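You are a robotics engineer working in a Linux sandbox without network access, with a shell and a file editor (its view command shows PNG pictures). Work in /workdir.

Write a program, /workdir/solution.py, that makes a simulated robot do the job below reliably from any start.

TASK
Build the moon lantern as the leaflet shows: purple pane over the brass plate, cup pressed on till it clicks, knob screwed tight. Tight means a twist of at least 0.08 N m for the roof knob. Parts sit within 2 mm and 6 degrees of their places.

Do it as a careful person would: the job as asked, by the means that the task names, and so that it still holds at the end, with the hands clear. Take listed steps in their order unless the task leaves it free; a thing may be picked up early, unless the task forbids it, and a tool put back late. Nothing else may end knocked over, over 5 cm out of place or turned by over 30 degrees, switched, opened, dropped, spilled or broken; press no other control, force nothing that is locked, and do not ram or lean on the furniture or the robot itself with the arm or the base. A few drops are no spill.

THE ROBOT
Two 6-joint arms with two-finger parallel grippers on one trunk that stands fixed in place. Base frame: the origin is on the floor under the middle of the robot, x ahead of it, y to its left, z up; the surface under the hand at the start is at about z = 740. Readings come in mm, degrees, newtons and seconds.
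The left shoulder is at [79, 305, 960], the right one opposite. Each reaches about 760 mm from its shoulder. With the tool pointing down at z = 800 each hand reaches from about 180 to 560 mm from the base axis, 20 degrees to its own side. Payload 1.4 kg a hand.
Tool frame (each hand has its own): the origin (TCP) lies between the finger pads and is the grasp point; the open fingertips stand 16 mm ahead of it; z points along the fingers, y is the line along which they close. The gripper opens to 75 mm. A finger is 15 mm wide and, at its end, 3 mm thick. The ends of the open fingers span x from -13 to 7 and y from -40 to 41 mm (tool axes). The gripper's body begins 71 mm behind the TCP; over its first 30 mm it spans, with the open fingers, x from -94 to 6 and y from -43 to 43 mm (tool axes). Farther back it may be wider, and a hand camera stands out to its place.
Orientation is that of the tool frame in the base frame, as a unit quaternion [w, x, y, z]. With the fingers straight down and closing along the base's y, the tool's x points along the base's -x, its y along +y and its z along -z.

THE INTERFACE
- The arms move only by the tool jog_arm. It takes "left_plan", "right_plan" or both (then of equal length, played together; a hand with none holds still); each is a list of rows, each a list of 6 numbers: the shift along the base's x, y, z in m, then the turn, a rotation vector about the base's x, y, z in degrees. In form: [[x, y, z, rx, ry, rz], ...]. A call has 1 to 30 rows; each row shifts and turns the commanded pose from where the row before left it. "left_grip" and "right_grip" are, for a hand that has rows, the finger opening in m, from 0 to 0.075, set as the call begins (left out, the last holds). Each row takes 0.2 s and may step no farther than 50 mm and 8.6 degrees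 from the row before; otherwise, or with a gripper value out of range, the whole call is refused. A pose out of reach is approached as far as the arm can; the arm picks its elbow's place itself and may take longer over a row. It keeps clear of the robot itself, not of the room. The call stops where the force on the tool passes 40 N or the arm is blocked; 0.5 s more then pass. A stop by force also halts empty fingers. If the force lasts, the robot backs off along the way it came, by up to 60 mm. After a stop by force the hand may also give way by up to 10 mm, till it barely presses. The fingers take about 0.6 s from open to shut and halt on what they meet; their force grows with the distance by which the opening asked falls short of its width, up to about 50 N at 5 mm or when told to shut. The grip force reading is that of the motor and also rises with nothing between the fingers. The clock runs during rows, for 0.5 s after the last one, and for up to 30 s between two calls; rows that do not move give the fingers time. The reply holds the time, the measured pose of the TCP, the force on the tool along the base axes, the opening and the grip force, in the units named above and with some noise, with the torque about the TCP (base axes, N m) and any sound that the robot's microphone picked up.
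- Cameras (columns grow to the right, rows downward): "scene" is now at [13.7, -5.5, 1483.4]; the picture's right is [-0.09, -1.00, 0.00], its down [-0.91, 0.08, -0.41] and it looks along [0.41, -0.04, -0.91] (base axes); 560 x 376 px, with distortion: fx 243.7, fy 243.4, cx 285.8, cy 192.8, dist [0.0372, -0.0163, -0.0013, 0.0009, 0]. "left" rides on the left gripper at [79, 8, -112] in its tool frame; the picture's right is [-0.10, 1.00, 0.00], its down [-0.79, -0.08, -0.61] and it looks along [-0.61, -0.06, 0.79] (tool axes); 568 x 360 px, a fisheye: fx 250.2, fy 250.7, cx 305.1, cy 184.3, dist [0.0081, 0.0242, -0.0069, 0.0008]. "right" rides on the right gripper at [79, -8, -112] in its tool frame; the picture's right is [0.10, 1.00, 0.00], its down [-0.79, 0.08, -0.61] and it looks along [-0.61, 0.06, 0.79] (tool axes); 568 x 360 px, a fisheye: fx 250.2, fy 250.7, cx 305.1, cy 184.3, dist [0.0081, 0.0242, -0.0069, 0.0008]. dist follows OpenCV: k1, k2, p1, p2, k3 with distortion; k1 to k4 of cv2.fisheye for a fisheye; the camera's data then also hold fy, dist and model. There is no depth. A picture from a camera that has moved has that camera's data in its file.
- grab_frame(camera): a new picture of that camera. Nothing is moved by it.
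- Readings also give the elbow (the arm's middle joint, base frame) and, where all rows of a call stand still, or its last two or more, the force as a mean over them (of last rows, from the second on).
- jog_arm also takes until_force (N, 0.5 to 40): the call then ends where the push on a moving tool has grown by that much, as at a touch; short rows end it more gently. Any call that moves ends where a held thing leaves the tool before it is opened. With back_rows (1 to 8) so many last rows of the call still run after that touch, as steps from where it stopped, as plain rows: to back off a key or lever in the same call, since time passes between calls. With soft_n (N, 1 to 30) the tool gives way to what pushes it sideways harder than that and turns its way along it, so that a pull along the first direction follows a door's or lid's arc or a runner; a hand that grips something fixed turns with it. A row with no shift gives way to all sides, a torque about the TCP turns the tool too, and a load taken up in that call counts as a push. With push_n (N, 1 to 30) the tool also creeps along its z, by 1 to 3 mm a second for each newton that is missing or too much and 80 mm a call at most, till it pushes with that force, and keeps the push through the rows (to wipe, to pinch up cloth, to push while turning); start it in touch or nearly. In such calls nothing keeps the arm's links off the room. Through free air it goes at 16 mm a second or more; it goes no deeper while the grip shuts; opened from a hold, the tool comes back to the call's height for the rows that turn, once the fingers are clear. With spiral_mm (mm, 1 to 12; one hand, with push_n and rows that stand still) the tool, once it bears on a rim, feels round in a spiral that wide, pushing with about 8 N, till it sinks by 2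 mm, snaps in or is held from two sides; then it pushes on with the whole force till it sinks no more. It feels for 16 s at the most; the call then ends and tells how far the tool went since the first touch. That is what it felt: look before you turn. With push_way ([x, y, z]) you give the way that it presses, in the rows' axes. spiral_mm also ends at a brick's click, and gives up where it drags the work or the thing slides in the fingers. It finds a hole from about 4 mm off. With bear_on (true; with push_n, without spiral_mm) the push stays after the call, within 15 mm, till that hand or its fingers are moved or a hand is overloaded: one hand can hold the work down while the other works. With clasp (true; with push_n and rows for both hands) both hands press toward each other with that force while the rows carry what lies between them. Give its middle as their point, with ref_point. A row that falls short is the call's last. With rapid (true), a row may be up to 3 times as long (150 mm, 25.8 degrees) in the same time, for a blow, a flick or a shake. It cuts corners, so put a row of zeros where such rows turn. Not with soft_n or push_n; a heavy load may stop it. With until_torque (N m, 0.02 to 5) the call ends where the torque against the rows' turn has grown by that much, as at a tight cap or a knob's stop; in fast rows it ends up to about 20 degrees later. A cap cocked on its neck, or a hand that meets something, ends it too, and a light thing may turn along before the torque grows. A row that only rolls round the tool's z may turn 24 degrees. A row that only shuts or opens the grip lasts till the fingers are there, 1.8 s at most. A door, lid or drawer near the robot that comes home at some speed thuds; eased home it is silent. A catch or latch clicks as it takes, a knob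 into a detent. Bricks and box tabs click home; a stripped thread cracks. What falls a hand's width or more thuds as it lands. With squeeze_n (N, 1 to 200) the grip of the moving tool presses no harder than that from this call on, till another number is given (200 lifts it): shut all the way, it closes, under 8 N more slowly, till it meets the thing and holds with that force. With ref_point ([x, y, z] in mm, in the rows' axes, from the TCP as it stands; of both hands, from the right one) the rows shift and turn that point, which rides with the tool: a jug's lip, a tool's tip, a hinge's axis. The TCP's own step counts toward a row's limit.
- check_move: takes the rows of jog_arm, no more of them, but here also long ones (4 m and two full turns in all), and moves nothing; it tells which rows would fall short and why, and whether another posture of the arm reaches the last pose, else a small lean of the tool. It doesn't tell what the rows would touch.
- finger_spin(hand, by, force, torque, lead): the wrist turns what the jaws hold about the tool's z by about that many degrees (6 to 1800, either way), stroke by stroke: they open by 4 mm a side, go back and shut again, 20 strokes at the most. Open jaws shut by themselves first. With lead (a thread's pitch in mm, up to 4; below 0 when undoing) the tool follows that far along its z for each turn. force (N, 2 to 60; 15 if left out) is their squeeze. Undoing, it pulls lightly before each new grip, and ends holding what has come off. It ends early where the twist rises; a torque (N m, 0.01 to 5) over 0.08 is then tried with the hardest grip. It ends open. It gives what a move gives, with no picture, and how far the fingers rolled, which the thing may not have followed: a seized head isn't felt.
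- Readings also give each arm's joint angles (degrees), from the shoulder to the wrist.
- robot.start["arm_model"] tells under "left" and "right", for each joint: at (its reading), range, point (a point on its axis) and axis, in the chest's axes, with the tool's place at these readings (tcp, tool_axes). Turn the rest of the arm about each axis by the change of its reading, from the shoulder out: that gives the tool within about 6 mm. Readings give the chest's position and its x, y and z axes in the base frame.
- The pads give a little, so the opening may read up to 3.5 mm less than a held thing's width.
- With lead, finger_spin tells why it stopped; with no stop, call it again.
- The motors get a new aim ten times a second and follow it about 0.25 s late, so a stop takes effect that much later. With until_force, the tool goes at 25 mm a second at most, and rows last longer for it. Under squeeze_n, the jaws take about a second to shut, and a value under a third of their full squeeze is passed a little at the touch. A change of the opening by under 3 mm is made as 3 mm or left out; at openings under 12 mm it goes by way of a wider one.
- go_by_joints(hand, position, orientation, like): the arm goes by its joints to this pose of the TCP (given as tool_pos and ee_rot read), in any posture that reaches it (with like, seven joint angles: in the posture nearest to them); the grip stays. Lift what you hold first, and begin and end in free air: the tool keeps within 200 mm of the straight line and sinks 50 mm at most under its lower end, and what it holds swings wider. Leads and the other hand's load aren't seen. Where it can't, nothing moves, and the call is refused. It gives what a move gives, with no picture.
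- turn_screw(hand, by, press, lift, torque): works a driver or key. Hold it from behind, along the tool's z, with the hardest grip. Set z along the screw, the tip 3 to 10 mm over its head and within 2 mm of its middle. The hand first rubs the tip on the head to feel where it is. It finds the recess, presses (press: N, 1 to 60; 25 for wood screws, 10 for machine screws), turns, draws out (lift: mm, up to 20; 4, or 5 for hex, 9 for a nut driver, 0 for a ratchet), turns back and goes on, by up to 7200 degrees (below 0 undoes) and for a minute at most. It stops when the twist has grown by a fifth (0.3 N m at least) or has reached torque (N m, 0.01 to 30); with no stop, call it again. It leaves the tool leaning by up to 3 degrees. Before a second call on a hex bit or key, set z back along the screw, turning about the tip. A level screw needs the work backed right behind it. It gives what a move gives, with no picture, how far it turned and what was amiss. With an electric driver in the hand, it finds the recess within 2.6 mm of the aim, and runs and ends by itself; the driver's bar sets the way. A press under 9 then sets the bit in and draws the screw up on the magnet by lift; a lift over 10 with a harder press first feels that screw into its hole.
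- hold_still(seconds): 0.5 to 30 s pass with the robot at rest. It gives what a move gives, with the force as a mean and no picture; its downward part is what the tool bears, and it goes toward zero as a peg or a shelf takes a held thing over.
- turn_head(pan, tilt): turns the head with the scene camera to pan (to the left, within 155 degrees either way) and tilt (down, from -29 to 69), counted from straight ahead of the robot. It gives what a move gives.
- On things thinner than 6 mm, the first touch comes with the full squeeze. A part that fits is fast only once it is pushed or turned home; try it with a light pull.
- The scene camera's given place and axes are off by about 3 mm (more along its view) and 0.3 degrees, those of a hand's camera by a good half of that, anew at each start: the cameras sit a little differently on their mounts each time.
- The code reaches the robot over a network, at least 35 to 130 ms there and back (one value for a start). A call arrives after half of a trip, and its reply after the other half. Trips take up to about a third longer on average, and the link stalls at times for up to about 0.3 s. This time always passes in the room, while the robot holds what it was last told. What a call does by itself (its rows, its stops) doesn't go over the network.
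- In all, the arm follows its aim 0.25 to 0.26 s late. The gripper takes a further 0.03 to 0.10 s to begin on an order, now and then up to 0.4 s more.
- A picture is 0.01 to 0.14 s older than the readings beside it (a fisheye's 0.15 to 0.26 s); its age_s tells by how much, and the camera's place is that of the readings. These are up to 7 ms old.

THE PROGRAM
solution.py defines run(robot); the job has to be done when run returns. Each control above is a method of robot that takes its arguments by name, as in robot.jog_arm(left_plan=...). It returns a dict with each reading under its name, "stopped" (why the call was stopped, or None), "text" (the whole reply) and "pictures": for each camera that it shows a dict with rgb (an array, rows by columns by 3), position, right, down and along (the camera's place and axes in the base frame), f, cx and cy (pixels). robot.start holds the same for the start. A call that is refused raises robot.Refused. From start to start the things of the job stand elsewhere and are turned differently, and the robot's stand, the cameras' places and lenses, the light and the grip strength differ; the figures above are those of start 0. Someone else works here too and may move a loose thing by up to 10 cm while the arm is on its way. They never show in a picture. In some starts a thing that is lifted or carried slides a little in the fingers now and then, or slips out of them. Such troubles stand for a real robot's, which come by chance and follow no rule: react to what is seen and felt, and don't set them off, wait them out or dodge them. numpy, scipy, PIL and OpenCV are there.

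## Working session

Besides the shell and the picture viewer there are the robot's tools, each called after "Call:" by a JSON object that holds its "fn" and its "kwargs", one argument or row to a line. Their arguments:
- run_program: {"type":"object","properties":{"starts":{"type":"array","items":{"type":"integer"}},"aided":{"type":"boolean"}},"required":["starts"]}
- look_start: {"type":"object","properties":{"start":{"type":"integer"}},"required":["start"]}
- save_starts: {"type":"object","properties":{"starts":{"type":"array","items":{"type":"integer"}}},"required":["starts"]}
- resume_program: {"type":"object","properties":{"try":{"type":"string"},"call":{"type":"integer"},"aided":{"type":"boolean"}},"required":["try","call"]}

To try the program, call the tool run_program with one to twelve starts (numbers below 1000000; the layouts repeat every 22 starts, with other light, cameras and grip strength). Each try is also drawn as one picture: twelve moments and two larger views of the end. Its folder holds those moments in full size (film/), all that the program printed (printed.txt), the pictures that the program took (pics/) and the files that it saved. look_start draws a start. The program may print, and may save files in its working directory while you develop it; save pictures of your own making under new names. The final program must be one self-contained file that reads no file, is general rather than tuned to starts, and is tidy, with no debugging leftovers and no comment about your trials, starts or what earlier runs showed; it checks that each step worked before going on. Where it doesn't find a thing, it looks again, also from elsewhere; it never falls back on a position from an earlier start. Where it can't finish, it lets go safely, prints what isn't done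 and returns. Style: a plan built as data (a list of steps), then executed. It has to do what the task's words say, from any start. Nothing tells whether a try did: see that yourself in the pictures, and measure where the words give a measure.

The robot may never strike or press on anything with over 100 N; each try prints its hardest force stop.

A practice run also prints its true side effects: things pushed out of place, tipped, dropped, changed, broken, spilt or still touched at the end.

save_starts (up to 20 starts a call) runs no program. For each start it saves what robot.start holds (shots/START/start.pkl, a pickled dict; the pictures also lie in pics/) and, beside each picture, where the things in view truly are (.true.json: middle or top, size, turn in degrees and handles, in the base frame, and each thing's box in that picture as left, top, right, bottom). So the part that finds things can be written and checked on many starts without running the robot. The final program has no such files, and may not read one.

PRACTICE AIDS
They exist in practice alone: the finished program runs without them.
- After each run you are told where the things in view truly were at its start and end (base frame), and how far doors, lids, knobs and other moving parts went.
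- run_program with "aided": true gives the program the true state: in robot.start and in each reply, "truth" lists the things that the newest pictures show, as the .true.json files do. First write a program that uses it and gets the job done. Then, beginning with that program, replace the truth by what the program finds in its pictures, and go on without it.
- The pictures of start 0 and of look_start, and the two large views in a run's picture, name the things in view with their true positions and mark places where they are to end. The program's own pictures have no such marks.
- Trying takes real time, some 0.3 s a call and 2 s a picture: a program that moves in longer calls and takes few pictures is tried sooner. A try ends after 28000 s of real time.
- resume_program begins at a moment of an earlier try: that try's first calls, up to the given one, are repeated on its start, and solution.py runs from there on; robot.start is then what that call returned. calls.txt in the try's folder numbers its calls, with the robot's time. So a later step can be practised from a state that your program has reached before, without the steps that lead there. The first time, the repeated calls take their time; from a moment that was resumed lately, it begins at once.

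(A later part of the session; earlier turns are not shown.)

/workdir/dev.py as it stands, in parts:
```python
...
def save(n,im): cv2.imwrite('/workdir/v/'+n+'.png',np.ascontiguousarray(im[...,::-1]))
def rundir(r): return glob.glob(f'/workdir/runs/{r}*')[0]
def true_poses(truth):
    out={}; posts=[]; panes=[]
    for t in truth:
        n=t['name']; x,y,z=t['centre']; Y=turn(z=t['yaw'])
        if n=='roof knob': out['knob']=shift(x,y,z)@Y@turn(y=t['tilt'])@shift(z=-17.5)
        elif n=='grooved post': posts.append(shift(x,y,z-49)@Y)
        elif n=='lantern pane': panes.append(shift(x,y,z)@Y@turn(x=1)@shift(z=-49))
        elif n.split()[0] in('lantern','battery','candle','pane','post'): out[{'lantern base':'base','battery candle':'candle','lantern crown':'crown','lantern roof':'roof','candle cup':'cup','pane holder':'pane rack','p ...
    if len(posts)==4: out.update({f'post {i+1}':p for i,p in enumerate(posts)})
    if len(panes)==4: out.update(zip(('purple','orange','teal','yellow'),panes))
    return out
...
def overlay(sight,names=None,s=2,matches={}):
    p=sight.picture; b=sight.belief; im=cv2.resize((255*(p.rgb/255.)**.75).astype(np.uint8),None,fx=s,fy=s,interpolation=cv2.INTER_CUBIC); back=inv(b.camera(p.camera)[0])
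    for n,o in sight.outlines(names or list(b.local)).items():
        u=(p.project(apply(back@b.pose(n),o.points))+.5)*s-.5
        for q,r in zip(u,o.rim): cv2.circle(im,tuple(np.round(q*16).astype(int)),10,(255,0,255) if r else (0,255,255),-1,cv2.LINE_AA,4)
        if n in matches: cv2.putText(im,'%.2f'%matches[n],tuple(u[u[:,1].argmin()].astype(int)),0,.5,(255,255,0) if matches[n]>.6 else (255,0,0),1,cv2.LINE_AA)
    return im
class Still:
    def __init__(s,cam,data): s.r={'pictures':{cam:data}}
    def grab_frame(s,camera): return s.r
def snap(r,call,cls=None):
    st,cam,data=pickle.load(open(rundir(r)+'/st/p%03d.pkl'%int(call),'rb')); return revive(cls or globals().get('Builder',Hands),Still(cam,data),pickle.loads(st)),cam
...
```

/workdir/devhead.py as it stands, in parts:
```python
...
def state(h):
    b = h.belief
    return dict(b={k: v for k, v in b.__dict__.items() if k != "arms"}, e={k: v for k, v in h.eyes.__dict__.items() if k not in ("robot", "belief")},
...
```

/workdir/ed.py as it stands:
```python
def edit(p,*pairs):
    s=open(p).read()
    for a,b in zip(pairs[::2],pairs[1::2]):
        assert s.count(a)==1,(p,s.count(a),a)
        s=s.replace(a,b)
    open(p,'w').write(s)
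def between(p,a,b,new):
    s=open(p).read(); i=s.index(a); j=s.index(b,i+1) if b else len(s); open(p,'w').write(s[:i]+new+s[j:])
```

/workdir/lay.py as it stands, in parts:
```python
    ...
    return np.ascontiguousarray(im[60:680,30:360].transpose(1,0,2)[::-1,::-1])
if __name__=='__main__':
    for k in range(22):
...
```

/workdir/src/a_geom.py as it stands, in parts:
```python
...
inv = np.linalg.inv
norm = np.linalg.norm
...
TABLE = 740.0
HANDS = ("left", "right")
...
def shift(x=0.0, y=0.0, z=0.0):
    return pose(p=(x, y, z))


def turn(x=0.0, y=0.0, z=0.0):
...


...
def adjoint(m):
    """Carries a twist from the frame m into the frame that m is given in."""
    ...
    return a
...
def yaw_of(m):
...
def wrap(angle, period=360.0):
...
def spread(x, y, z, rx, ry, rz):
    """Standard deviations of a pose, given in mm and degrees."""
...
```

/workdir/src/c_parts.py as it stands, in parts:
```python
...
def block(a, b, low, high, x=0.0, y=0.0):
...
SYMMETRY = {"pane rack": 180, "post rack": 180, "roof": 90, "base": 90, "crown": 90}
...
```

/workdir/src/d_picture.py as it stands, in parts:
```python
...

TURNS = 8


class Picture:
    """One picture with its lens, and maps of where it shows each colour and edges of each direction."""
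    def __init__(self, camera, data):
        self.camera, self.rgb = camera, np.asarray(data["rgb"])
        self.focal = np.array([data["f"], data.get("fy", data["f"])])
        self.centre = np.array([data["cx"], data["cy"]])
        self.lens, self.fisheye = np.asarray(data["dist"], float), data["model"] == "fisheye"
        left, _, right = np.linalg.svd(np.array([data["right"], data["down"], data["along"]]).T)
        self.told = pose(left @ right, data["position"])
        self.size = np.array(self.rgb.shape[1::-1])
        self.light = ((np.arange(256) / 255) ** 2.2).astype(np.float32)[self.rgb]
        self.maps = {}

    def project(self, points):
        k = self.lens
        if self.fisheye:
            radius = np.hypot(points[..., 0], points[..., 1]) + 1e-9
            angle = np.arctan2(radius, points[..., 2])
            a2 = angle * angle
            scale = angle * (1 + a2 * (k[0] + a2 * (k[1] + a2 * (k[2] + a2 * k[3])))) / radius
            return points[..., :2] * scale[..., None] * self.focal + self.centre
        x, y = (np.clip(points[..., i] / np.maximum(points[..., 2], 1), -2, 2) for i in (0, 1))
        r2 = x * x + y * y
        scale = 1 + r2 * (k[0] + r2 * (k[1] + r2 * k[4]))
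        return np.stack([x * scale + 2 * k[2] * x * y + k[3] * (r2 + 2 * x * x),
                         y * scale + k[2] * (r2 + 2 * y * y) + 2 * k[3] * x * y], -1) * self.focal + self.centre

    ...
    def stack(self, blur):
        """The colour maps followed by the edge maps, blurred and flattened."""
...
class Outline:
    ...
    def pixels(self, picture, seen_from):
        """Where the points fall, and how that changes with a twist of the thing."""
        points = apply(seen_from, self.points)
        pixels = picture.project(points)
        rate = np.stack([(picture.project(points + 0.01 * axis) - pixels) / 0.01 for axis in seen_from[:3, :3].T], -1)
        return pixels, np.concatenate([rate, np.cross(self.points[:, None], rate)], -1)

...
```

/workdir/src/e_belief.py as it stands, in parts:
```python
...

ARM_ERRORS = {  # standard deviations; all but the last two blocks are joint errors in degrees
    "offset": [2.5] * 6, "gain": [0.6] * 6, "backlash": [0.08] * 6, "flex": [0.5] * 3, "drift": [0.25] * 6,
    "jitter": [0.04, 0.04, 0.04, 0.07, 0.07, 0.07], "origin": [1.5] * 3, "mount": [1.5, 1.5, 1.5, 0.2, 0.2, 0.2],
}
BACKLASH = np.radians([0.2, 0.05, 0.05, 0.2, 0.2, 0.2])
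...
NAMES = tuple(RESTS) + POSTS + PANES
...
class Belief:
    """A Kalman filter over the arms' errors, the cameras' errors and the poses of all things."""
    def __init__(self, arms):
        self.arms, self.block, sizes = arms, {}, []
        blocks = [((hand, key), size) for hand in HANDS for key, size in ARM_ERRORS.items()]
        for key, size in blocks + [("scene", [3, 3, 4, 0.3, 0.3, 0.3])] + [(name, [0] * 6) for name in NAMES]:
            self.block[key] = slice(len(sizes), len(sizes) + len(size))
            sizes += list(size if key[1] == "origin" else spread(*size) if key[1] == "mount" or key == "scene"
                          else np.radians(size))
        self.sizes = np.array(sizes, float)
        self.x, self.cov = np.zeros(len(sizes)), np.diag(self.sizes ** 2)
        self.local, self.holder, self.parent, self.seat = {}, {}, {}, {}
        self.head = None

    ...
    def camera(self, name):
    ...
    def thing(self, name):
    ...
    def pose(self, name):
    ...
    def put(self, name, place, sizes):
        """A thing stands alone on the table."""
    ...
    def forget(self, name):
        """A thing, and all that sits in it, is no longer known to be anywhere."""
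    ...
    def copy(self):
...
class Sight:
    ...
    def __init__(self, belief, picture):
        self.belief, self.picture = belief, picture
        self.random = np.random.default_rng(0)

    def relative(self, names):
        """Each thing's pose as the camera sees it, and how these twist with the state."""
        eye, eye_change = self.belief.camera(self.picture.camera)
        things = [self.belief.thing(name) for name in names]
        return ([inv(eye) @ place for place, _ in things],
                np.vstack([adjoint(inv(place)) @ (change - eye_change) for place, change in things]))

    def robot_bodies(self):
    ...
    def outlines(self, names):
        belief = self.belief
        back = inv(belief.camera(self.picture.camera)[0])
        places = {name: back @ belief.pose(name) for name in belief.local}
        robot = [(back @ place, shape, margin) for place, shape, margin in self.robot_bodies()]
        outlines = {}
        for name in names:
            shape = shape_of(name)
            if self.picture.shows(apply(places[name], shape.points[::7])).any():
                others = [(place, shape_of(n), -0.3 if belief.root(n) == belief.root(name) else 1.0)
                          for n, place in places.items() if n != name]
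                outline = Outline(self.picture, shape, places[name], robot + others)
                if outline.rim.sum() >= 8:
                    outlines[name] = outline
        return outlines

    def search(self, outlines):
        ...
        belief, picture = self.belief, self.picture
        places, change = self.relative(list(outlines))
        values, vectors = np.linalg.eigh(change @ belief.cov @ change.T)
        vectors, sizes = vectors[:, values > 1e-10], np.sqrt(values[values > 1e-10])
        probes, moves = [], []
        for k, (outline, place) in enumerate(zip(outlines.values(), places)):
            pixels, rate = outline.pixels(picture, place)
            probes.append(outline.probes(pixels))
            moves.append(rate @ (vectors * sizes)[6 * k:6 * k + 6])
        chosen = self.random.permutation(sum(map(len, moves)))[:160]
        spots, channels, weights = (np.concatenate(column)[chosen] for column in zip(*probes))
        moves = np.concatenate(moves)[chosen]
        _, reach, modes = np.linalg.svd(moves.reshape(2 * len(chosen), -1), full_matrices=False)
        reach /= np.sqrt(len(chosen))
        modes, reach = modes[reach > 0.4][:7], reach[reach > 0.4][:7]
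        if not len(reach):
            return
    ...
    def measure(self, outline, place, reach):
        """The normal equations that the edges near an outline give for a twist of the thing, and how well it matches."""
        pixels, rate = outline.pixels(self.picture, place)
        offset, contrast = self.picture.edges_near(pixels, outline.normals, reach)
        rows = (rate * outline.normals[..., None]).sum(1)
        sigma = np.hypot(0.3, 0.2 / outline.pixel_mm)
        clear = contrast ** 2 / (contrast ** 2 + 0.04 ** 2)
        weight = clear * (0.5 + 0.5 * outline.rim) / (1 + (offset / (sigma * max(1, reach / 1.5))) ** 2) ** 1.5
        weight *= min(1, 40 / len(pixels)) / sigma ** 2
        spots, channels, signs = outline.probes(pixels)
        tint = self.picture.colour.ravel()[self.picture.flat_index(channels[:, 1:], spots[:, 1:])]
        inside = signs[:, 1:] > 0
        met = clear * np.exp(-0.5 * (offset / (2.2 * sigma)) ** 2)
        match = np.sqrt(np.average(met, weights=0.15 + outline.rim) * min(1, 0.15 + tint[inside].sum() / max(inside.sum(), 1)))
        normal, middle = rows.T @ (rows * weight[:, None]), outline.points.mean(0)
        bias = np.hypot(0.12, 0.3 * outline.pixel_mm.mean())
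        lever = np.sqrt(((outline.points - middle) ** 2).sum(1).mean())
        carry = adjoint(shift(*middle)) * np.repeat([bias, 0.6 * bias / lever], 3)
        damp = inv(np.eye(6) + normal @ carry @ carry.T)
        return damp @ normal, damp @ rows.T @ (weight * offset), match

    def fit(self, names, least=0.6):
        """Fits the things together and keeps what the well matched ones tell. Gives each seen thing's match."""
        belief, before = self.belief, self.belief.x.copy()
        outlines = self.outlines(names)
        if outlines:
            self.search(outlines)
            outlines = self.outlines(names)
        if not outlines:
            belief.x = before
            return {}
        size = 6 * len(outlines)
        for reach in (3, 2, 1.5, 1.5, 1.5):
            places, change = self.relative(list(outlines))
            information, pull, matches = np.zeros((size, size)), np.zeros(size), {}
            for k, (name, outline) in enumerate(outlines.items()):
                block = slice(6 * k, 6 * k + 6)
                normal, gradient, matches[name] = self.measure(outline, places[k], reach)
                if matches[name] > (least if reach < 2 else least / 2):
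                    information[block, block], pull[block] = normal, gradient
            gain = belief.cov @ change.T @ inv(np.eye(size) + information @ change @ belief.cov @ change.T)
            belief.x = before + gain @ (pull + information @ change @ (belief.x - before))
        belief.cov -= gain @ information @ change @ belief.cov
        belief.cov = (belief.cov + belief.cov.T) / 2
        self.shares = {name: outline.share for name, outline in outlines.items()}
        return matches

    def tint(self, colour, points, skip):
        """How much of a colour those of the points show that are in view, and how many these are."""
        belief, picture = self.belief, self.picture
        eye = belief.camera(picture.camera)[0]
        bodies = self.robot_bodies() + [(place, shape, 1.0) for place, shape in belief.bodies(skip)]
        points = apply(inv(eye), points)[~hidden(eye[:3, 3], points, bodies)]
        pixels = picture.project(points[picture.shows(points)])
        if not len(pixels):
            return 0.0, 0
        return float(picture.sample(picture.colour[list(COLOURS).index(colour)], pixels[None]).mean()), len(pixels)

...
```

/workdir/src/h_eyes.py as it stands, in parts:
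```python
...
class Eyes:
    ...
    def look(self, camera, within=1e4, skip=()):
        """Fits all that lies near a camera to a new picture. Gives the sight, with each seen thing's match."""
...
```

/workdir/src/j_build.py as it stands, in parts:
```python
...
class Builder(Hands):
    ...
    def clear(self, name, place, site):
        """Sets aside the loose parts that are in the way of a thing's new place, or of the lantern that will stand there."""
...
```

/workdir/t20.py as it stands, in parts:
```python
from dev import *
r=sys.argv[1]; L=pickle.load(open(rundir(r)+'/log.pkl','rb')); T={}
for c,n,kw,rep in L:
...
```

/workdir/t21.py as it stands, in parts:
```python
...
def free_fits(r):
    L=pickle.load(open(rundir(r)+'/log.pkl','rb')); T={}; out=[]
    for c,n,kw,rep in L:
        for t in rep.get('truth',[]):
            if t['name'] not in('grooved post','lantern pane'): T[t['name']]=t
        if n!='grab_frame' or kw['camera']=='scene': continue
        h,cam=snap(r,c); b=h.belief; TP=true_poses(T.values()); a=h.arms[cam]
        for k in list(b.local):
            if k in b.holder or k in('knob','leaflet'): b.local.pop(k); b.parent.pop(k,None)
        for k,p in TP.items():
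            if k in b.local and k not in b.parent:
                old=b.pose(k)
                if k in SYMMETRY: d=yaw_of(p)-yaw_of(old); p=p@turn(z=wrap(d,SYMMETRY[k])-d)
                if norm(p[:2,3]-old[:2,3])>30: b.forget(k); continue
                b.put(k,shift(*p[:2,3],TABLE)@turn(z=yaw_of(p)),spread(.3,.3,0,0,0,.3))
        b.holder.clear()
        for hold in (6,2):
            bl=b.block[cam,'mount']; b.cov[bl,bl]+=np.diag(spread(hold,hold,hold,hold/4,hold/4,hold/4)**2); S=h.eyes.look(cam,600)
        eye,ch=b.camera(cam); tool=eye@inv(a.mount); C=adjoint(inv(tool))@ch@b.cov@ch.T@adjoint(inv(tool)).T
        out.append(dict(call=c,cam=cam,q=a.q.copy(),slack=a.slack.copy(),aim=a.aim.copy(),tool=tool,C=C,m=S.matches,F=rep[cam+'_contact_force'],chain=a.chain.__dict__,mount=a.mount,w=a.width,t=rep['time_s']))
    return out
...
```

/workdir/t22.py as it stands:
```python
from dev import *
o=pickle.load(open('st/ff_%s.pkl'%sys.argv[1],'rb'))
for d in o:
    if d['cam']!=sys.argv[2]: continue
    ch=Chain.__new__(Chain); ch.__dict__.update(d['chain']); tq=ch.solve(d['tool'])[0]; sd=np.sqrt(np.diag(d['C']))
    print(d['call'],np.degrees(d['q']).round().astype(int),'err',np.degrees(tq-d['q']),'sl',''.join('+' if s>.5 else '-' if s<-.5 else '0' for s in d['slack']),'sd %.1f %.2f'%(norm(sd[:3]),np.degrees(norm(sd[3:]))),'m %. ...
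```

```bash
cd /workdir && sed -i "s/F=rep\[cam+'_contact_force'\],//; s/,t=rep\['time_s'\]//" t21.py; (python t21.py 028_start3 028_start1 &) ; python t21.py 028_start4 028_start2; sleep 5; python t22.py 028_start3 left | head -50
```

```text
6 [16  7 99 69  1  1] err [ 1.41 -2.99  2.65 -3.1   1.59  2.24] sl --+-+- sd 1.2 0.22 m 0.71 0.89
8 [-35  20  87  65  -3 -11] err [-0.96 -1.98  2.37 -3.11  0.36 -0.1 ] sl -+---- sd 0.8 0.18 m 0.20 0.80
16 [-48  27 116  19   1   5] err [-1.49 -1.58  2.59 -3.8  -0.48 -0.06] sl -++-++ sd 0.6 0.19 m 0.46 0.75
18 [-46  31 114  16   0   3] err [-1.3  -1.58  2.76 -3.95 -0.58 -0.21] sl ++---- sd 0.5 0.17 m 0.68 0.76
20 [-47  33 114  15   1   3] err [-0.58 -2.    2.36 -2.14  0.19  0.91] sl -+--+0 sd 0.8 0.27 m 0.40 0.64
23 [-47  35 113  13   1   4] err [-0.85 -1.44  2.73 -3.86 -0.35  0.29] sl -++-++ sd 0.7 0.31 m 0.38 0.60
26 [-47  33 112  17   1   4] err [-1.43 -1.47  2.6  -3.53 -0.84 -0.2 ] sl ---+++ sd 1.0 0.28 m 0.52 0.73
28 [-25  57  61  43  -5 -10] err [-0.15 -3.38  6.5  -6.03  0.29  0.7 ] sl ++-+-- sd 0.4 0.19 m 0.67 0.77
34 [-24  57  61  43   1   5] err [ 0.27 -1.83  3.92 -3.89  1.16  0.73] sl -+--++ sd 0.7 0.24 m 0.54 0.72
40 [-24  57  60  43   1   5] err [-0.15 -3.41  6.5  -5.89  0.31  0.67] sl -+---- sd 0.5 0.19 m 0.64 0.76
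42 [-24  58  62  41   1   5] err [ 0.79 -3.72  6.41 -4.68  0.52  1.3 ] sl +++-+- sd 0.7 0.22 m 0.42 0.71
44 [-24  58  61  41   1   6] err [-0.08 -3.55  6.77 -6.19  0.23  0.65] sl ++-++- sd 0.5 0.18 m 0.68 0.77
49 [-24  58  61  41   1   5] err [-0.14 -3.55  6.74 -6.1   0.17  0.49] sl +++-0- sd 0.5 0.18 m 0.69 0.77
54 [-24  59  60  42   2   6] err [-0.14 -3.67  7.03 -6.35  0.11  0.57] sl +++-00 sd 0.5 0.18 m 0.67 0.76
59 [-24  59  60  42   2   6] err [-0.15 -3.57  6.81 -6.14  0.09  0.49] sl +++-0+ sd 0.5 0.17 m 0.68 0.76
64 [-24  59  59  42   2   6] err [-0.02 -3.64  6.76 -5.83  0.09  0.6 ] sl +++-++ sd 0.7 0.20 m 0.50 0.73
69 [-24  59  60  42   2   6] err [-0.09 -3.32  6.28 -5.65  0.21  0.58] sl 0++--0 sd 0.5 0.18 m 0.68 0.76
74 [-24  58  61  41   2   6] err [ 0.9  -3.46  5.8  -3.99  0.67  1.3 ] sl +++-+0 sd 0.7 0.23 m 0.39 0.69
79 [-24  60  59  43   2   6] err [-0.08 -3.72  7.06 -6.3   0.16  0.68] sl ++0--+ sd 0.5 0.18 m 0.66 0.77
88 [-24  55  63  43   2   7] err [-0.2  -3.43  6.4  -5.91  0.26  0.52] sl +-++-+ sd 0.5 0.17 m 0.70 0.77
90 [-24  53  62  45   2   7] err [-0.3  -3.45  6.38 -5.92  0.22  0.52] sl +--+-+ sd 0.5 0.17 m 0.71 0.80
92 [-24  56  61  45   2   7] err [-0.22 -3.31  6.17 -5.68  0.2   0.44] sl 0+---+ sd 0.5 0.18 m 0.66 0.77
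94 [-24  58  60  44   2   6] err [-0.17 -3.47  6.62 -6.07  0.24  0.52] sl 0+---+ sd 0.4 0.17 m 0.67 0.77
96 [-24  60  59  43   1   6] err [-0.08 -3.72  7.12 -6.37  0.19  0.58] sl 0+---- sd 0.4 0.16 m 0.69 0.76
99 [-24  60  58  47   2   6] err [ 0.32 -2.86  5.75 -5.42  0.86  1.18] sl 0+-+-- sd 0.7 0.26 m 0.60 0.77
101 [-54  35 101  28 -10 -22] err [-0.87 -0.64  1.07 -2.15  0.52 -0.08] sl --+--- sd 1.3 0.33 m 0.46 0.74
110 [-54  32 102  28  -9 -22] err [-1.16 -1.23  2.49 -3.73 -0.47 -0.17] sl --0++- sd 0.5 0.16 m 0.31 0.69
112 [-3 55 57 59 17 52] err [ 0.61 -4.24  7.42 -6.38  0.8   0.95] sl ++-+++ sd 0.6 0.15 m 0.61 0.80
114 [-6 60 58 53 15 51] err [ 0.51 -3.67  7.87 -7.36  1.34  0.85] sl -++--- sd 0.6 0.22 m 0.62 0.80
119 [-6 62 57 52 14 51] err [ 0.43 -4.29  8.01 -7.02  0.78  0.87] sl -+-+-- sd 0.5 0.21 m 0.50 0.79
122 [-6 60 55 54 14 51] err [ 0.43 -4.2   7.88 -6.91  0.91  0.87] sl ---+-- sd 0.8 0.24 m 0.50 0.78
124 [-53  33  96  35  -9 -20] err [-1.41 -1.36  2.62 -3.71 -0.47 -0.27] sl --+--- sd 0.6 0.26 m 0.14 0.63
126 [-53  33  98  32  -9 -21] err [-1.43 -1.24  2.48 -3.66 -0.61 -0.42] sl -++-0- sd 0.6 0.22 m 0.48 0.69
133 [-53  27  99  38  -9 -22] err [-1.18 -1.37  2.45 -3.61 -0.43 -0.31] sl --++-- sd 0.6 0.17 m 0.60 0.77
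```

```bash
cd /workdir && python - <<'EOF'
from dev import *
for k in range(10):
    st=pickle.load(open(f'shots/{k}/start.pkl','rb'))
    for c in ('left','right'):
        d=st['pictures'][c]; print(k,c,d['rgb'].shape,d['f'],d.get('fy'),d['cx'],d['cy'],d['dist'],d['model'],end=' | ')
    print()
for r,c in (('028_start3',16),('028_start3',28),('028_start4',64),('028_start1',6)):
    st,cam,d=pickle.load(open(rundir(r)+'/st/p%03d.pkl'%c,'rb')); print(r,c,cam,d['f'],d['fy'],d['cx'],d['cy'],d['dist'])
EOF
python t22.py 028_start1 left | awk 'NR%4==1' | head -20;  python t22.py 028_start4 right | head -20
```

```text
0 left (360, 568, 3) 250.2 250.7 305.1 184.3 [ 0.01  0.02 -0.01  0.  ] fisheye | 0 right (360, 568, 3) 250.2 250.7 305.1 184.3 [ 0.01  0.02 -0.01  0.  ] fisheye | 
1 left (360, 568, 3) 250.2 250.7 305.1 184.3 [ 0.01  0.02 -0.01  0.  ] fisheye | 1 right (360, 568, 3) 250.2 250.7 305.1 184.3 [ 0.01  0.02 -0.01  0.  ] fisheye | 
2 left (360, 568, 3) 250.2 250.7 305.1 184.3 [ 0.01  0.02 -0.01  0.  ] fisheye | 2 right (360, 568, 3) 250.2 250.7 305.1 184.3 [ 0.01  0.02 -0.01  0.  ] fisheye | 
3 left (360, 568, 3) 250.2 250.7 305.1 184.3 [ 0.01  0.02 -0.01  0.  ] fisheye | 3 right (360, 568, 3) 250.2 250.7 305.1 184.3 [ 0.01  0.02 -0.01  0.  ] fisheye | 
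4 left (360, 568, 3) 250.2 250.7 305.1 184.3 [ 0.01  0.02 -0.01  0.  ] fisheye | 4 right (360, 568, 3) 250.2 250.7 305.1 184.3 [ 0.01  0.02 -0.01  0.  ] fisheye | 
5 left (360, 568, 3) 250.2 250.7 305.1 184.3 [ 0.01  0.02 -0.01  0.  ] fisheye | 5 right (360, 568, 3) 250.2 250.7 305.1 184.3 [ 0.01  0.02 -0.01  0.  ] fisheye | 
6 left (360, 568, 3) 250.2 250.7 305.1 184.3 [ 0.01  0.02 -0.01  0.  ] fisheye | 6 right (360, 568, 3) 250.2 250.7 305.1 184.3 [ 0.01  0.02 -0.01  0.  ] fisheye | 
7 left (360, 568, 3) 250.2 250.7 305.1 184.3 [ 0.01  0.02 -0.01  0.  ] fisheye | 7 right (360, 568, 3) 250.2 250.7 305.1 184.3 [ 0.01  0.02 -0.01  0.  ] fisheye | 
8 left (360, 568, 3) 250.2 250.7 305.1 184.3 [ 0.01  0.02 -0.01  0.  ] fisheye | 8 right (360, 568, 3) 250.2 250.7 305.1 184.3 [ 0.01  0.02 -0.01  0.  ] fisheye | 
9 left (360, 568, 3) 250.2 250.7 305.1 184.3 [ 0.01  0.02 -0.01  0.  ] fisheye | 9 right (360, 568, 3) 250.2 250.7 305.1 184.3 [ 0.01  0.02 -0.01  0.  ] fisheye | 
028_start3 16 left 250.2 250.7 305.1 184.3 [ 0.01  0.02 -0.01  0.  ]
028_start3 28 left 250.2 250.7 305.1 184.3 [ 0.01  0.02 -0.01  0.  ]
028_start4 64 left 250.2 250.7 305.1 184.3 [ 0.01  0.02 -0.01  0.  ]
028_start1 6 left 250.2 250.7 305.1 184.3 [ 0.01  0.02 -0.01  0.  ]
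6 [ 16   7 100  69   0   1] err [ 0.52 -1.34  0.35  0.29  1.59  0.71] sl --+-+- sd 1.2 0.22 m 0.66 0.83
45 [-41  57  63  41  -2  -3] err [ 0.05 -2.22  4.18 -2.41  0.71  0.47] sl ++--+- sd 0.5 0.22 m 0.69 0.78
60 [-47  31 103  26   1   5] err [ 0.23 -1.89  2.79 -1.43  0.79  0.48] sl 0-++++ sd 0.6 0.22 m 0.47 0.68
68 [  4  16 139  18   3  28] err [ 1.11 -1.68  1.17  0.2   1.8   1.08] sl -+0--- sd 0.7 0.25 m 0.55 0.71
78 [-48  40  87  45   0   5] err [ 0.35 -1.84  2.76 -1.48  0.85  0.35] sl -+--+- sd 0.6 0.23 m 0.61 0.71
92 [  3  37  93  41  -4 -20] err [ 0.27 -1.77  2.   -1.08  1.41  0.41] sl +0+-++ sd 0.8 0.39 m 0.73 0.88
103 [-41  40  80  56   7  56] err [ 0.49 -0.82  1.12 -0.25  0.69  0.6 ] sl -0+-0- sd 1.6 0.77 m 0.28 0.61
117 [ -4  42  84  46  -6 -27] err [ 0.13 -1.44  1.49 -0.47  1.1   0.22] sl +++-0+ sd 0.7 0.41 m 0.75 0.86
133 [-48  19 101  55   6  49] err [ 0.45 -0.96  1.   -0.27  0.73  0.31] sl +--+0+ sd 0.9 0.28 m 0.55 0.80
143 [-16  54  56  70  -1  50] err [ 0.61 -1.64  2.02 -0.88  0.89  0.6 ] sl 0--+-+ sd 0.9 0.23 m 0.33 0.69
159 [-53  40  69  71  -1 -45] err [-0.22 -1.46  2.1  -1.28  0.45 -0.2 ] sl ---++- sd 0.7 0.17 m 0.55 0.82
167 [-16  51  68  49  15  49] err [ 1.   -1.84  2.69 -1.18  1.13  0.93] sl -++--- sd 0.6 0.17 m 0.49 0.74
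176 [-50  43  74  48 -14 -41] err [-0.21 -1.55  2.71 -1.54  0.62  0.07] sl 00-+0- sd 0.5 0.17 m 0.62 0.84
11 [-16   7  98  70  -1  -1] err [ 1.11 -1.17  0.76  0.02  0.94 -2.69] sl +-+--+ sd 1.3 0.25 m 0.71 0.87
13 [31 18 90 61  1  9] err [ 1.41 -0.54  0.43 -0.1   1.95 -2.47] sl ++--++ sd 0.9 0.19 m 0.28 0.80
15 [21 57 63 40 -1  5] err [ 0.91 -0.67  1.14 -0.58  1.89 -2.87] sl -+---- sd 0.5 0.19 m 0.58 0.83
17 [21 59 61 40 -1  5] err [ 0.75 -0.75  1.25 -0.55  1.99 -2.79] sl ++---- sd 0.6 0.22 m 0.57 0.85
19 [22 61 59 39 -1  5] err [ 0.72 -0.71  1.28 -0.7   1.89 -2.86] sl ++---- sd 0.6 0.24 m 0.55 0.85
21 [22 63 58 39 -1  5] err [ 0.99 -0.51  0.9  -0.37  1.96 -2.76] sl ++--+0 sd 0.5 0.23 m 0.56 0.86
24 [22 62 57 41 -1  5] err [ 0.76 -0.23  0.16  0.51  1.68 -2.97] sl +--++0 sd 1.0 0.32 m 0.60 0.80
26 [36 42 89 28 -2  3] err [ 1.26 -0.73  0.96 -0.08  2.59 -2.49] sl +-+--- sd 0.7 0.20 m 0.62 0.80
28 [35 43 89 27 -2  3] err [ 0.83 -0.47  0.8  -0.44  2.26 -3.02] sl 0+--+0 sd 0.6 0.19 m 0.60 0.76
31 [36 43 89 27 -2  3] err [ 0.92 -0.72  1.07 -0.38  2.49 -2.66] sl ++0--+ sd 0.6 0.19 m 0.64 0.80
40 [36 39 90 30 -2  3] err [ 0.89 -0.5   0.73 -0.32  2.24 -2.85] sl +-++00 sd 0.6 0.18 m 0.62 0.80
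42 [36 50 69 50 -2  3] err [ 0.84 -0.47  0.68 -0.36  2.15 -2.84] sl ++-+00 sd 0.6 0.20 m 0.58 0.79
44 [36 51 70 49 -2  3] err [ 0.99 -0.51  0.81 -0.38  2.2  -2.79] sl 0++-00 sd 0.6 0.22 m 0.55 0.74
46 [36 52 70 48 -2  3] err [ 0.92 -0.44  0.73 -0.32  2.2  -2.8 ] sl 0++-00 sd 0.7 0.27 m 0.46 0.70
49 [36 54 70 46 -2  3] err [ 0.52 -0.34  0.43  0.13  1.91 -2.88] sl 0++--- sd 0.6 0.27 m 0.56 0.71
52 [35 54 68 49 -2  3] err [ 0.66 -0.3   1.06 -0.73  1.79 -2.69] sl 00-+-- sd 1.6 0.33 m 0.71 0.80
54 [ 44  34 102  35  -4  -4] err [ 0.69 -0.56  1.38 -1.35  2.2  -3.2 ] sl +-+--- sd 2.4 0.70 m 0.81 0.83
61 [ 44  31 101  36  -3  -3] err [ 0.85 -0.41  0.63 -0.4   2.1  -3.04] sl 0--+0- sd 0.7 0.28 m 0.66 0.81Traceback (most recent call last):
  File "/workdir/t22.py", line 6, in <module>
    print(d['call'],np.degrees(d['q']).round().astype(int),'err',np.degrees(tq-d['q']),'sl',''.join('+' if s>.5 else '-' if s<-.5 else '0' for s in d['slack']),'sd %.1f %.2f'%(norm(sd[:3]),np.degrees(norm(sd[3:]))),'m %.2f %.2f'%(min(d['m'].values()),np.mean(list(d['m'].values()))))
                                                                                                                                                                                                                                      ~~~^^^^^^^^^^^^^^^^^
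ValueError: min() iterable argument is empty
```

```bash
cd /workdir && cat > e8.py <<'EOF'
from ed import *
edit('src/d_picture.py',
'''        self.maps = {}

    def project(self, points):
        k = self.lens
''','''        self.maps, self.flaws = {}, np.zeros(len(LENS_ERRORS))

    def project(self, points):
        u, (zoom, barrel, edge, aspect, *offset) = self.through_lens(points), self.flaws
        r2 = (u * u).sum(-1, keepdims=True)
        return (u * (1 + zoom + r2 * (barrel + r2 * edge) + [aspect, -aspect]) + offset) * self.focal + self.centre

    def flaw_rates(self, pixels):
        """How pixels move with each of the lens's errors."""
        u = (pixels - self.centre) / self.focal
        r2 = (u * u).sum(-1, keepdims=True)
        return np.stack([u, u * r2, u * r2 * r2, u * [1, -1], 0 * u + [1, 0], 0 * u + [0, 1]], -1) * self.focal[:, None]

    def through_lens(self, points):
        k = self.lens
''',
"return points[..., :2] * scale[..., None] * self.focal + self.centre","return points[..., :2] * scale[..., None]",
"2 * k[3] * x * y], -1) * self.focal + self.centre","2 * k[3] * x * y], -1)",
"TURNS = 8\n","TURNS = 8\nLENS_ERRORS = [0.02, 0.02, 0.005, 0.003, 0.02, 0.02]  # zoom, two distortions, aspect and centre, in focal lengths\nTERMS = 6 + len(LENS_ERRORS)\n",
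'how that changes with a twist of the thing."""','how that changes with a twist of the thing and with the lens\'s errors."""',
"np.cross(self.points[:, None], rate)], -1)","np.cross(self.points[:, None], rate), picture.flaw_rates(pixels)], -1)")
edit('src/e_belief.py',
'''        self.arms, self.block, sizes = arms, {}, []
        blocks = [((hand, key), size) for hand in HANDS for key, size in ARM_ERRORS.items()]
        for key, size in blocks + [("scene", [3, 3, 4, 0.3, 0.3, 0.3])] + [(name, [0] * 6) for name in NAMES]:
            self.block[key] = slice(len(sizes), len(sizes) + len(size))
            sizes += list(size if key[1] == "origin" else spread(*size) if key[1] == "mount" or key == "scene"
                          else np.radians(size))
''','''        self.arms, self.block, sizes = arms, {}, []
        blocks = [((hand, key), size) for hand in HANDS for key, size in ARM_ERRORS.items()]
        blocks += [((camera, "lens"), LENS_ERRORS) for camera in (*HANDS, "scene")]
        for key, size in blocks + [("scene", spread(3, 3, 4, 0.3, 0.3, 0.3))] + [(name, np.zeros(6)) for name in NAMES]:
            self.block[key] = slice(len(sizes), len(sizes) + len(size))
            sizes += list(size)
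''',
'''ARM_ERRORS = {  # standard deviations; all but the last two blocks are joint errors in degrees
    "offset": [2.5] * 6, "gain": [0.6] * 6, "backlash": [0.08] * 6, "flex": [0.5] * 3, "drift": [0.25] * 6,
    "jitter": [0.04, 0.04, 0.04, 0.07, 0.07, 0.07], "origin": [1.5] * 3, "mount": [1.5, 1.5, 1.5, 0.2, 0.2, 0.2],
}''','''ARM_ERRORS = {  # standard deviations of the joints' errors, of the shoulder's place and of the camera's
    "offset": np.radians([2.5] * 6), "gain": np.radians([0.6] * 6), "backlash": np.radians([0.08] * 6),
    "flex": np.radians([0.5] * 3), "drift": np.radians([0.25] * 6), "jitter": np.radians([0.04] * 3 + [0.07] * 3),
    "origin": [1.5] * 3, "mount": spread(1.5, 1.5, 1.5, 0.2, 0.2, 0.2),
}''',
'''        self.random = np.random.default_rng(0)

    def relative(self, names):
        """Each thing's pose as the camera sees it, and how these twist with the state."""
        eye, eye_change = self.belief.camera(self.picture.camera)
        things = [self.belief.thing(name) for name in names]
        return ([inv(eye) @ place for place, _ in things],
                np.vstack([adjoint(inv(place)) @ (change - eye_change) for place, change in things]))
''','''        self.random, self.lens = np.random.default_rng(0), np.eye(len(belief.x))[belief.block[picture.camera, "lens"]]
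        self.eye()

    def eye(self):
        """The camera's pose. The picture's lens is brought up to date as well."""
        self.picture.flaws = self.lens @ self.belief.x
        return self.belief.camera(self.picture.camera)[0]

    def relative(self, names):
        """Each thing's pose as the camera sees it, and how these twist, and the lens changes, with the state."""
        eye, eye_change = self.eye(), self.belief.camera(self.picture.camera)[1]
        things = [self.belief.thing(name) for name in names]
        return ([inv(eye) @ place for place, _ in things],
                np.vstack([rows for place, change in things for rows in (adjoint(inv(place)) @ (change - eye_change), self.lens)]))
''',
"back = inv(belief.camera(self.picture.camera)[0])\n        places","back = inv(self.eye())\n        places",
"(vectors * sizes)[6 * k:6 * k + 6]","(vectors * sizes)[TERMS * k:TERMS * (k + 1)]",
"carry = adjoint(shift(*middle)) * np.repeat([bias, 0.6 * bias / lever], 3)\n        damp = inv(np.eye(6) +","carry = np.eye(TERMS, 6) @ adjoint(shift(*middle)) * np.repeat([bias, 0.6 * bias / lever], 3)\n        damp = inv(np.eye(TERMS) +",
"size = 6 * len(outlines)","size = TERMS * len(outlines)",
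"block = slice(6 * k, 6 * k + 6)","block = slice(TERMS * k, TERMS * (k + 1))",
'''        eye = belief.camera(picture.camera)[0]
        bodies = self.robot_bodies()''','''        eye = self.eye()
        bodies = self.robot_bodies()''',
'''        eye = belief.camera(picture.camera)[0]
        points = np.dstack''','''        eye = self.eye()
        points = np.dstack''')
EOF
python e8.py && cat >> dev.py <<'EOF'
def upgrade(b):
    # old snapshot -> present state layout
    n=Belief(b.arms)
    if n.block==b.block: return
    old=np.concatenate([np.arange(len(b.x))[s] for k,s in b.block.items() if k in n.block]); new=np.concatenate([np.arange(len(n.x))[n.block[k]] for k in b.block if k in n.block])
    n.x[new]=b.x[old]; n.cov[np.ix_(new,new)]=b.cov[np.ix_(old,old)]; b.x,b.cov,b.block,b.sizes=n.x,n.cov,n.block,n.sizes
_rv=revive
def revive(*a):
    h=_rv(*a); upgrade(h.belief); return h
EOF
cat > t21.py <<'EOF'
# free camera fits against the true map, lens carried along -> true joint errors and lens
from dev import *
def free_fits(r,lens):
    L=pickle.load(open(rundir(r)+'/log.pkl','rb')); T={}; out=[]
    for c,n,kw,rep in L:
        for t in rep.get('truth',[]):
            if t['name'] not in('grooved post','lantern pane'): T[t['name']]=t
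        if n!='grab_frame' or kw['camera']=='scene': continue
        h,cam=snap(r,c); b=h.belief; TP=true_poses(T.values()); a=h.arms[cam]; lb=b.block[cam,'lens']
        if cam in lens: b.cov[lb]=0; b.cov[:,lb]=0; b.x[lb],b.cov[lb,lb]=lens[cam]
        for k in list(b.local):
            if k in b.holder or k in('knob','leaflet'): b.local.pop(k); b.parent.pop(k,None)
        for k,p in TP.items():
            if k in b.local and k not in b.parent:
                old=b.pose(k)
                if k in SYMMETRY: d=yaw_of(p)-yaw_of(old); p=p@turn(z=wrap(d,SYMMETRY[k])-d)
                if norm(p[:2,3]-old[:2,3])>30: b.forget(k); continue
                b.put(k,shift(*p[:2,3],TABLE)@turn(z=yaw_of(p)),spread(.3,.3,0,0,0,.3))
        b.holder.clear()
        bl=b.block[cam,'mount']; b.cov[bl,bl]+=np.diag(spread(5,5,5,1.3,1.3,1.3)**2); c0=b.cov.copy(); S=h.eyes.look(cam,600); b.cov=c0; S=h.eyes.look(cam,600)
        if not S.matches: continue
        lens[cam]=b.x[lb].copy(),b.cov[lb,lb]*1.1
        eye,ch=b.camera(cam); tool=eye@inv(a.mount); C=adjoint(inv(tool))@ch@b.cov@ch.T@adjoint(inv(tool)).T
        out.append(dict(call=c,cam=cam,q=a.q.copy(),slack=a.slack.copy(),aim=a.aim.copy(),tool=tool,C=C,m=S.matches,chain=a.chain.__dict__,mount=a.mount,w=a.width,lens=lens[cam][0]))
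    return out
if __name__=='__main__':
    for r in sys.argv[1:]:
        lens={}; o=free_fits(r,lens); pickle.dump(o,open('st/ff_%s.pkl'%r,'wb'))
        for c,(x,C) in lens.items(): print(r,c,x*100,np.sqrt(np.diag(C))*100)
EOF
(python t21.py 028_start3 028_start1 &) ; python t21.py 028_start4 028_start2; sleep 12; python t22.py 028_start3 left | awk 'NR%2==1'
```

```text
028_start4 left [-0.06  0.42 -0.33  0.12 -0.48 -0.22] [0.66 0.48 0.26 0.13 0.82 0.74]
028_start4 right [-1.03  0.43 -0.1   0.75  0.78 -0.09] [0.38 0.57 0.44 0.1  0.63 0.43]
028_start2 left [-0.43 -0.13  0.09  0.06  0.29 -0.2 ] [0.21 0.27 0.17 0.05 0.37 0.24]
028_start2 right [-0.97  0.97 -0.34  0.45 -0.72 -0.  ] [0.31 0.41 0.27 0.07 0.52 0.4 ]
028_start3 left [ 0.48 -0.84  0.65  0.26 -1.15  0.71] [0.22 0.34 0.2  0.06 0.42 0.26]
028_start3 right [-0.66  0.43 -0.16  0.27  1.45  0.61] [0.62 0.58 0.49 0.16 1.24 0.94]
028_start1 left [-0.65  0.43 -0.24  0.12  0.71 -0.07] [0.19 0.29 0.19 0.05 0.34 0.28]
028_start1 right [-0.31  0.64 -0.27  0.11 -0.15  0.19] [0.26 0.39 0.26 0.08 0.49 0.31]
6 [16  7 99 69  1  1] err [ 0.7  -2.14  2.73 -3.36  1.91  1.99] sl --+-+- sd 4.4 0.97 m 0.71 0.90
16 [-48  27 116  19   1   5] err [-1.53 -1.35  2.36 -3.4  -0.27  0.09] sl -++-++ sd 1.6 0.52 m 0.46 0.75
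20 [-47  33 114  15   1   3] err [-1.1  -1.24  2.42 -3.47 -0.42 -0.14] sl -+--+0 sd 1.3 0.48 m 0.63 0.73
26 [-47  33 112  17   1   4] err [-1.34 -1.31  2.61 -3.72 -0.49  0.03] sl ---+++ sd 1.6 0.47 m 0.71 0.74
34 [-24  57  61  43   1   5] err [-0.16 -3.11  5.89 -5.21  0.67  1.07] sl -+--++ sd 1.2 0.36 m 0.62 0.77
42 [-24  58  62  41   1   5] err [ 0.17 -2.81  5.79 -5.22  1.28  1.25] sl +++-+- sd 1.3 0.39 m 0.55 0.73
49 [-24  58  61  41   1   5] err [-0.11 -3.72  6.93 -6.04  0.94  1.11] sl +++-0- sd 1.1 0.32 m 0.68 0.75
59 [-24  59  60  42   2   6] err [ 0.16 -2.33  4.48 -3.91  1.8   1.24] sl +++-0+ sd 1.0 0.32 m 0.62 0.73
69 [-24  59  60  42   2   6] err [-0.11 -3.91  7.2  -6.22  1.14  1.25] sl 0++--0 sd 1.0 0.30 m 0.67 0.77
79 [-24  60  59  43   2   6] err [-0.15 -4.21  7.8  -6.66  0.99  1.1 ] sl ++0--+ sd 0.9 0.29 m 0.67 0.76
90 [-24  53  62  45   2   7] err [-0.24 -3.65  6.48 -5.8   1.28  1.09] sl +--+-+ sd 1.0 0.29 m 0.68 0.79
94 [-24  58  60  44   2   6] err [-0.17 -3.94  7.14 -6.23  1.12  1.11] sl 0+---+ sd 0.9 0.28 m 0.69 0.78
99 [-24  60  58  47   2   6] err [-0.09 -3.97  7.42 -6.4   1.28  1.21] sl 0+-+-- sd 1.1 0.30 m 0.71 0.79
110 [-54  32 102  28  -9 -22] err [-1.28 -1.8   3.03 -4.35  0.03  0.2 ] sl --0++- sd 1.0 0.28 m 0.62 0.75
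114 [-6 60 58 53 15 51] err [ 0.37 -4.22  7.51 -5.91  1.58  1.69] sl -++--- sd 0.9 0.32 m 0.73 0.85
122 [-6 60 55 54 14 51] err [ 0.33 -4.61  8.05 -6.27  1.32  1.61] sl ---+-- sd 1.3 0.54 m 0.42 0.76
126 [-53  33  98  32  -9 -21] err [-1.42 -1.58  2.64 -3.88  0.1   0.13] sl -++-0- sd 1.1 0.33 m 0.43 0.72
```

```bash
cd /workdir && cat > t23.py <<'EOF'
from dev import *
def free(r,c):
    L=pickle.load(open(rundir(r)+'/log.pkl','rb')); T={}
    for cc,n,kw,rep in L[:c]:
        for t in rep.get('truth',[]):
            if t['name'] not in('grooved post','lantern pane'): T[t['name']]=t
    h,cam=snap(r,c); b=h.belief; TP=true_poses(T.values()); lb=b.block[cam,'lens']; b.cov[lb,lb]*=1e-6
    for k in list(b.local):
        if k in b.holder or k in('knob','leaflet'): b.local.pop(k); b.parent.pop(k,None)
    for k,p in TP.items():
        if k in b.local and k not in b.parent:
            old=b.pose(k)
            if k in SYMMETRY: d=yaw_of(p)-yaw_of(old); p=p@turn(z=wrap(d,SYMMETRY[k])-d)
            b.put(k,shift(*p[:2,3],TABLE)@turn(z=yaw_of(p)),spread(.3,.3,0,0,0,.3))
    b.holder.clear(); bl=b.block[cam,'mount']; b.cov[bl,bl]+=np.diag(spread(5,5,5,1.3,1.3,1.3)**2); c0=b.cov.copy()
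    for _ in range(3): b.cov=c0.copy(); S=h.eyes.look(cam,600)
    return S
if __name__=='__main__':
    ims=[]
    for a in sys.argv[2:]:
        S=free(sys.argv[1],int(a)); ims.append(overlay(S,s=2.8,matches=S.matches)[:620])
    save('a',np.vstack(ims))
EOF
python t23.py 028_start3 49 18
```

```text
(no output)
```

View /workdir/v/a.png

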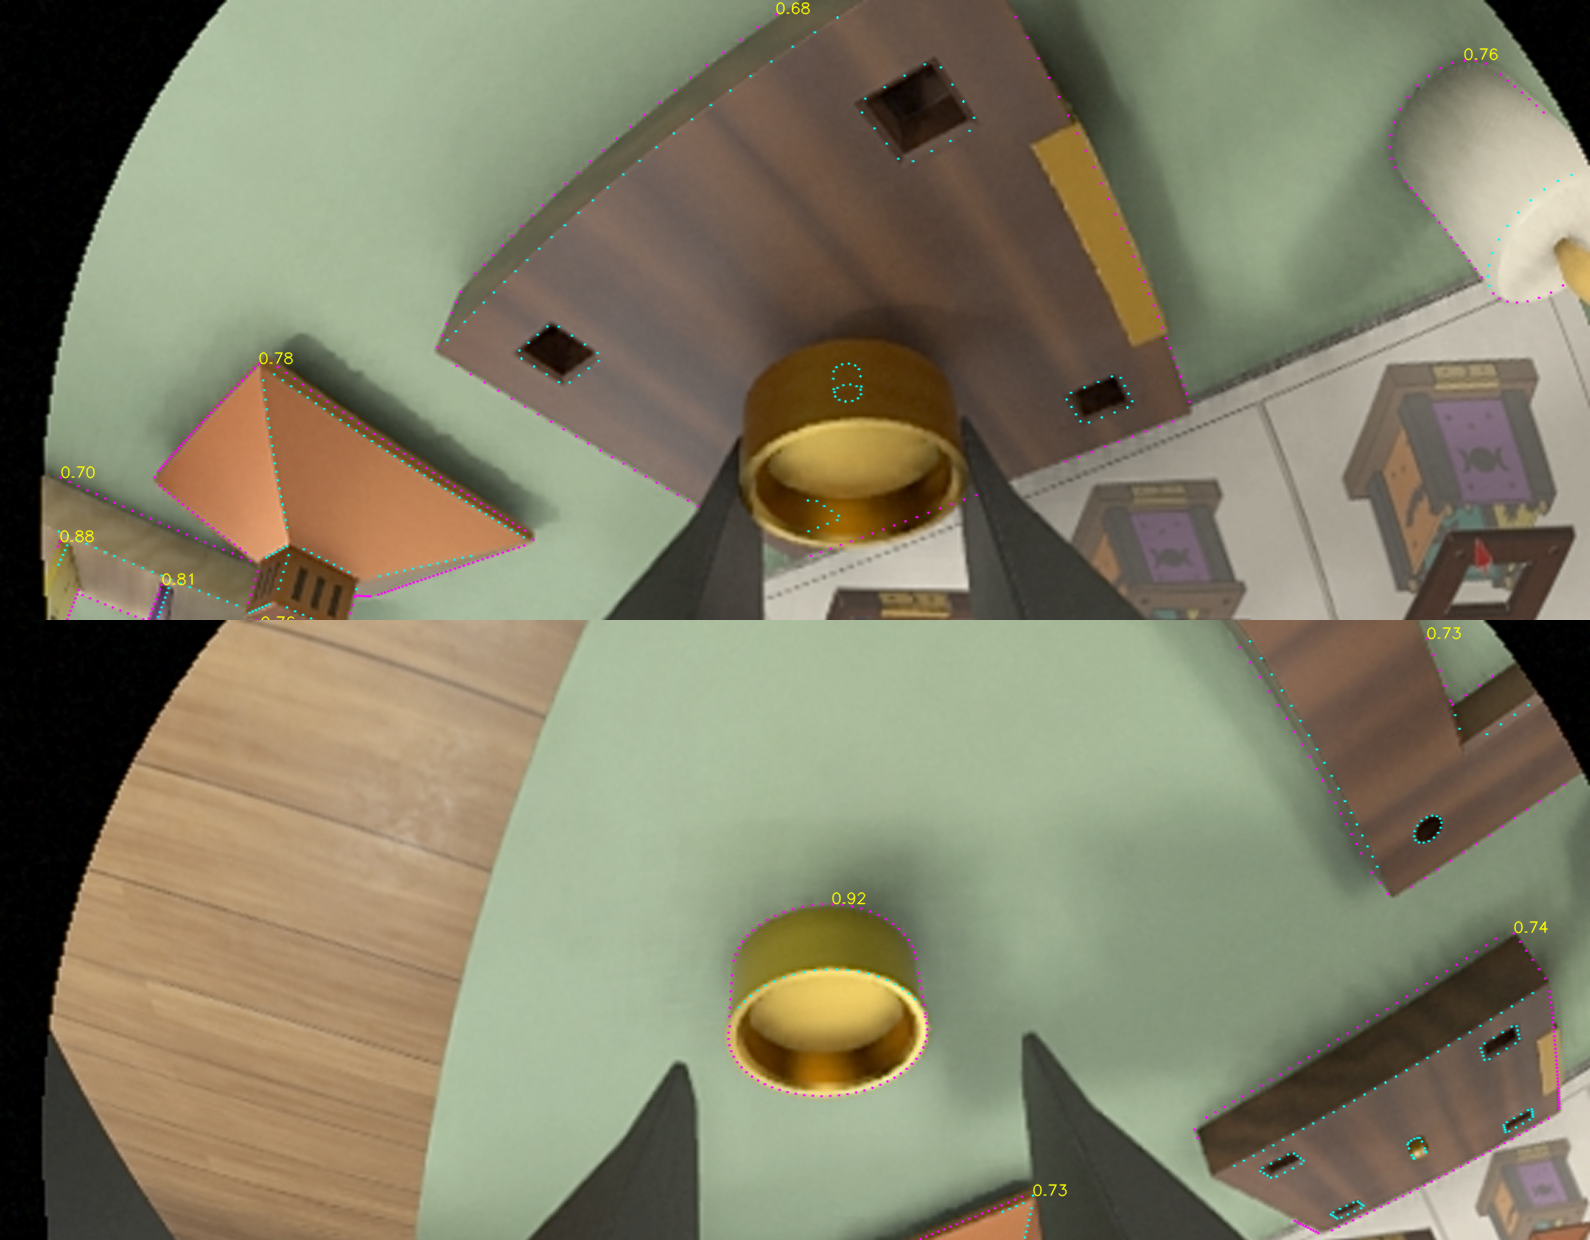

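```bash
cd /workdir && python - <<'EOF'
from dev import *
from scipy.optimize import least_squares
for k in range(12):
    st=pickle.load(open(f'shots/{k}/start.pkl','rb')); o=''
    for c in ('left','right'):
        g=st['pictures'][c]['rgb'].astype(float).mean(2); pts=[]
        for y in range(2,358):
            for flip in (0,1):
                row=g[y,::-1] if flip else g[y]
                if row[:3].max()>14: continue
                i=np.argmax(row>25)
                if i<3 or i>200: continue
                top=row[i+3]
                if top<70: continue
                seg=(row[i-3:i+4]/top).clip(0,1)**2.2; x=i+3.5-seg.sum(); pts.append((567-x if flip else x,y))
        pts=np.array(pts); f=least_squares(lambda p:np.hypot(*(pts-p[:2]).T)-p[2],[300,180,290],loss='soft_l1',f_scale=.3); o+=' %s %s sd %.2f n %d/%d'%(c,f.x,f.fun.std(),(pts[:,0]<284).sum(),(pts[:,0]>284).sum())
    print(k,o)
EOF
```

```text
0  left [305.2  184.45 290.58] sd 0.52 n 310/29 right [305.14 184.27 290.66] sd 0.23 n 355/85
1  left [305.13 184.33 290.62] sd 0.39 n 334/85 right [305.09 184.27 290.6 ] sd 0.32 n 344/71
2  left [305.12 184.31 290.61] sd 0.35 n 325/91 right [305.13 184.34 290.66] sd 0.24 n 355/63
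3  left [305.12 184.38 290.58] sd 0.40 n 316/85 right [305.07 184.34 290.62] sd 0.23 n 346/51
4  left [305.06 184.41 290.72] sd 0.29 n 356/91 right [305.13 184.29 290.65] sd 0.22 n 356/90
5  left [305.12 184.29 290.6 ] sd 0.27 n 344/92 right [305.13 184.28 290.64] sd 0.30 n 356/82
6  left [305.1 184.3 290.6] sd 0.31 n 292/92 right [305.14 184.29 290.63] sd 0.26 n 354/58
7  left [305.14 184.32 290.63] sd 0.35 n 334/85 right [305.15 184.25 290.66] sd 0.29 n 356/92
8  left [305.15 184.31 290.63] sd 0.29 n 335/53 right [305.1  184.32 290.66] sd 0.25 n 356/43
9  left [305.13 184.28 290.6 ] sd 0.36 n 338/84 right [305.09 184.26 290.61] sd 0.31 n 352/41
10  left [305.13 184.28 290.63] sd 0.38 n 332/92 right [305.14 184.37 290.69] sd 0.24 n 349/32
11  left [305.13 184.26 290.65] sd 0.35 n 340/88 right [305.12 184.29 290.63] sd 0.35 n 356/61
```

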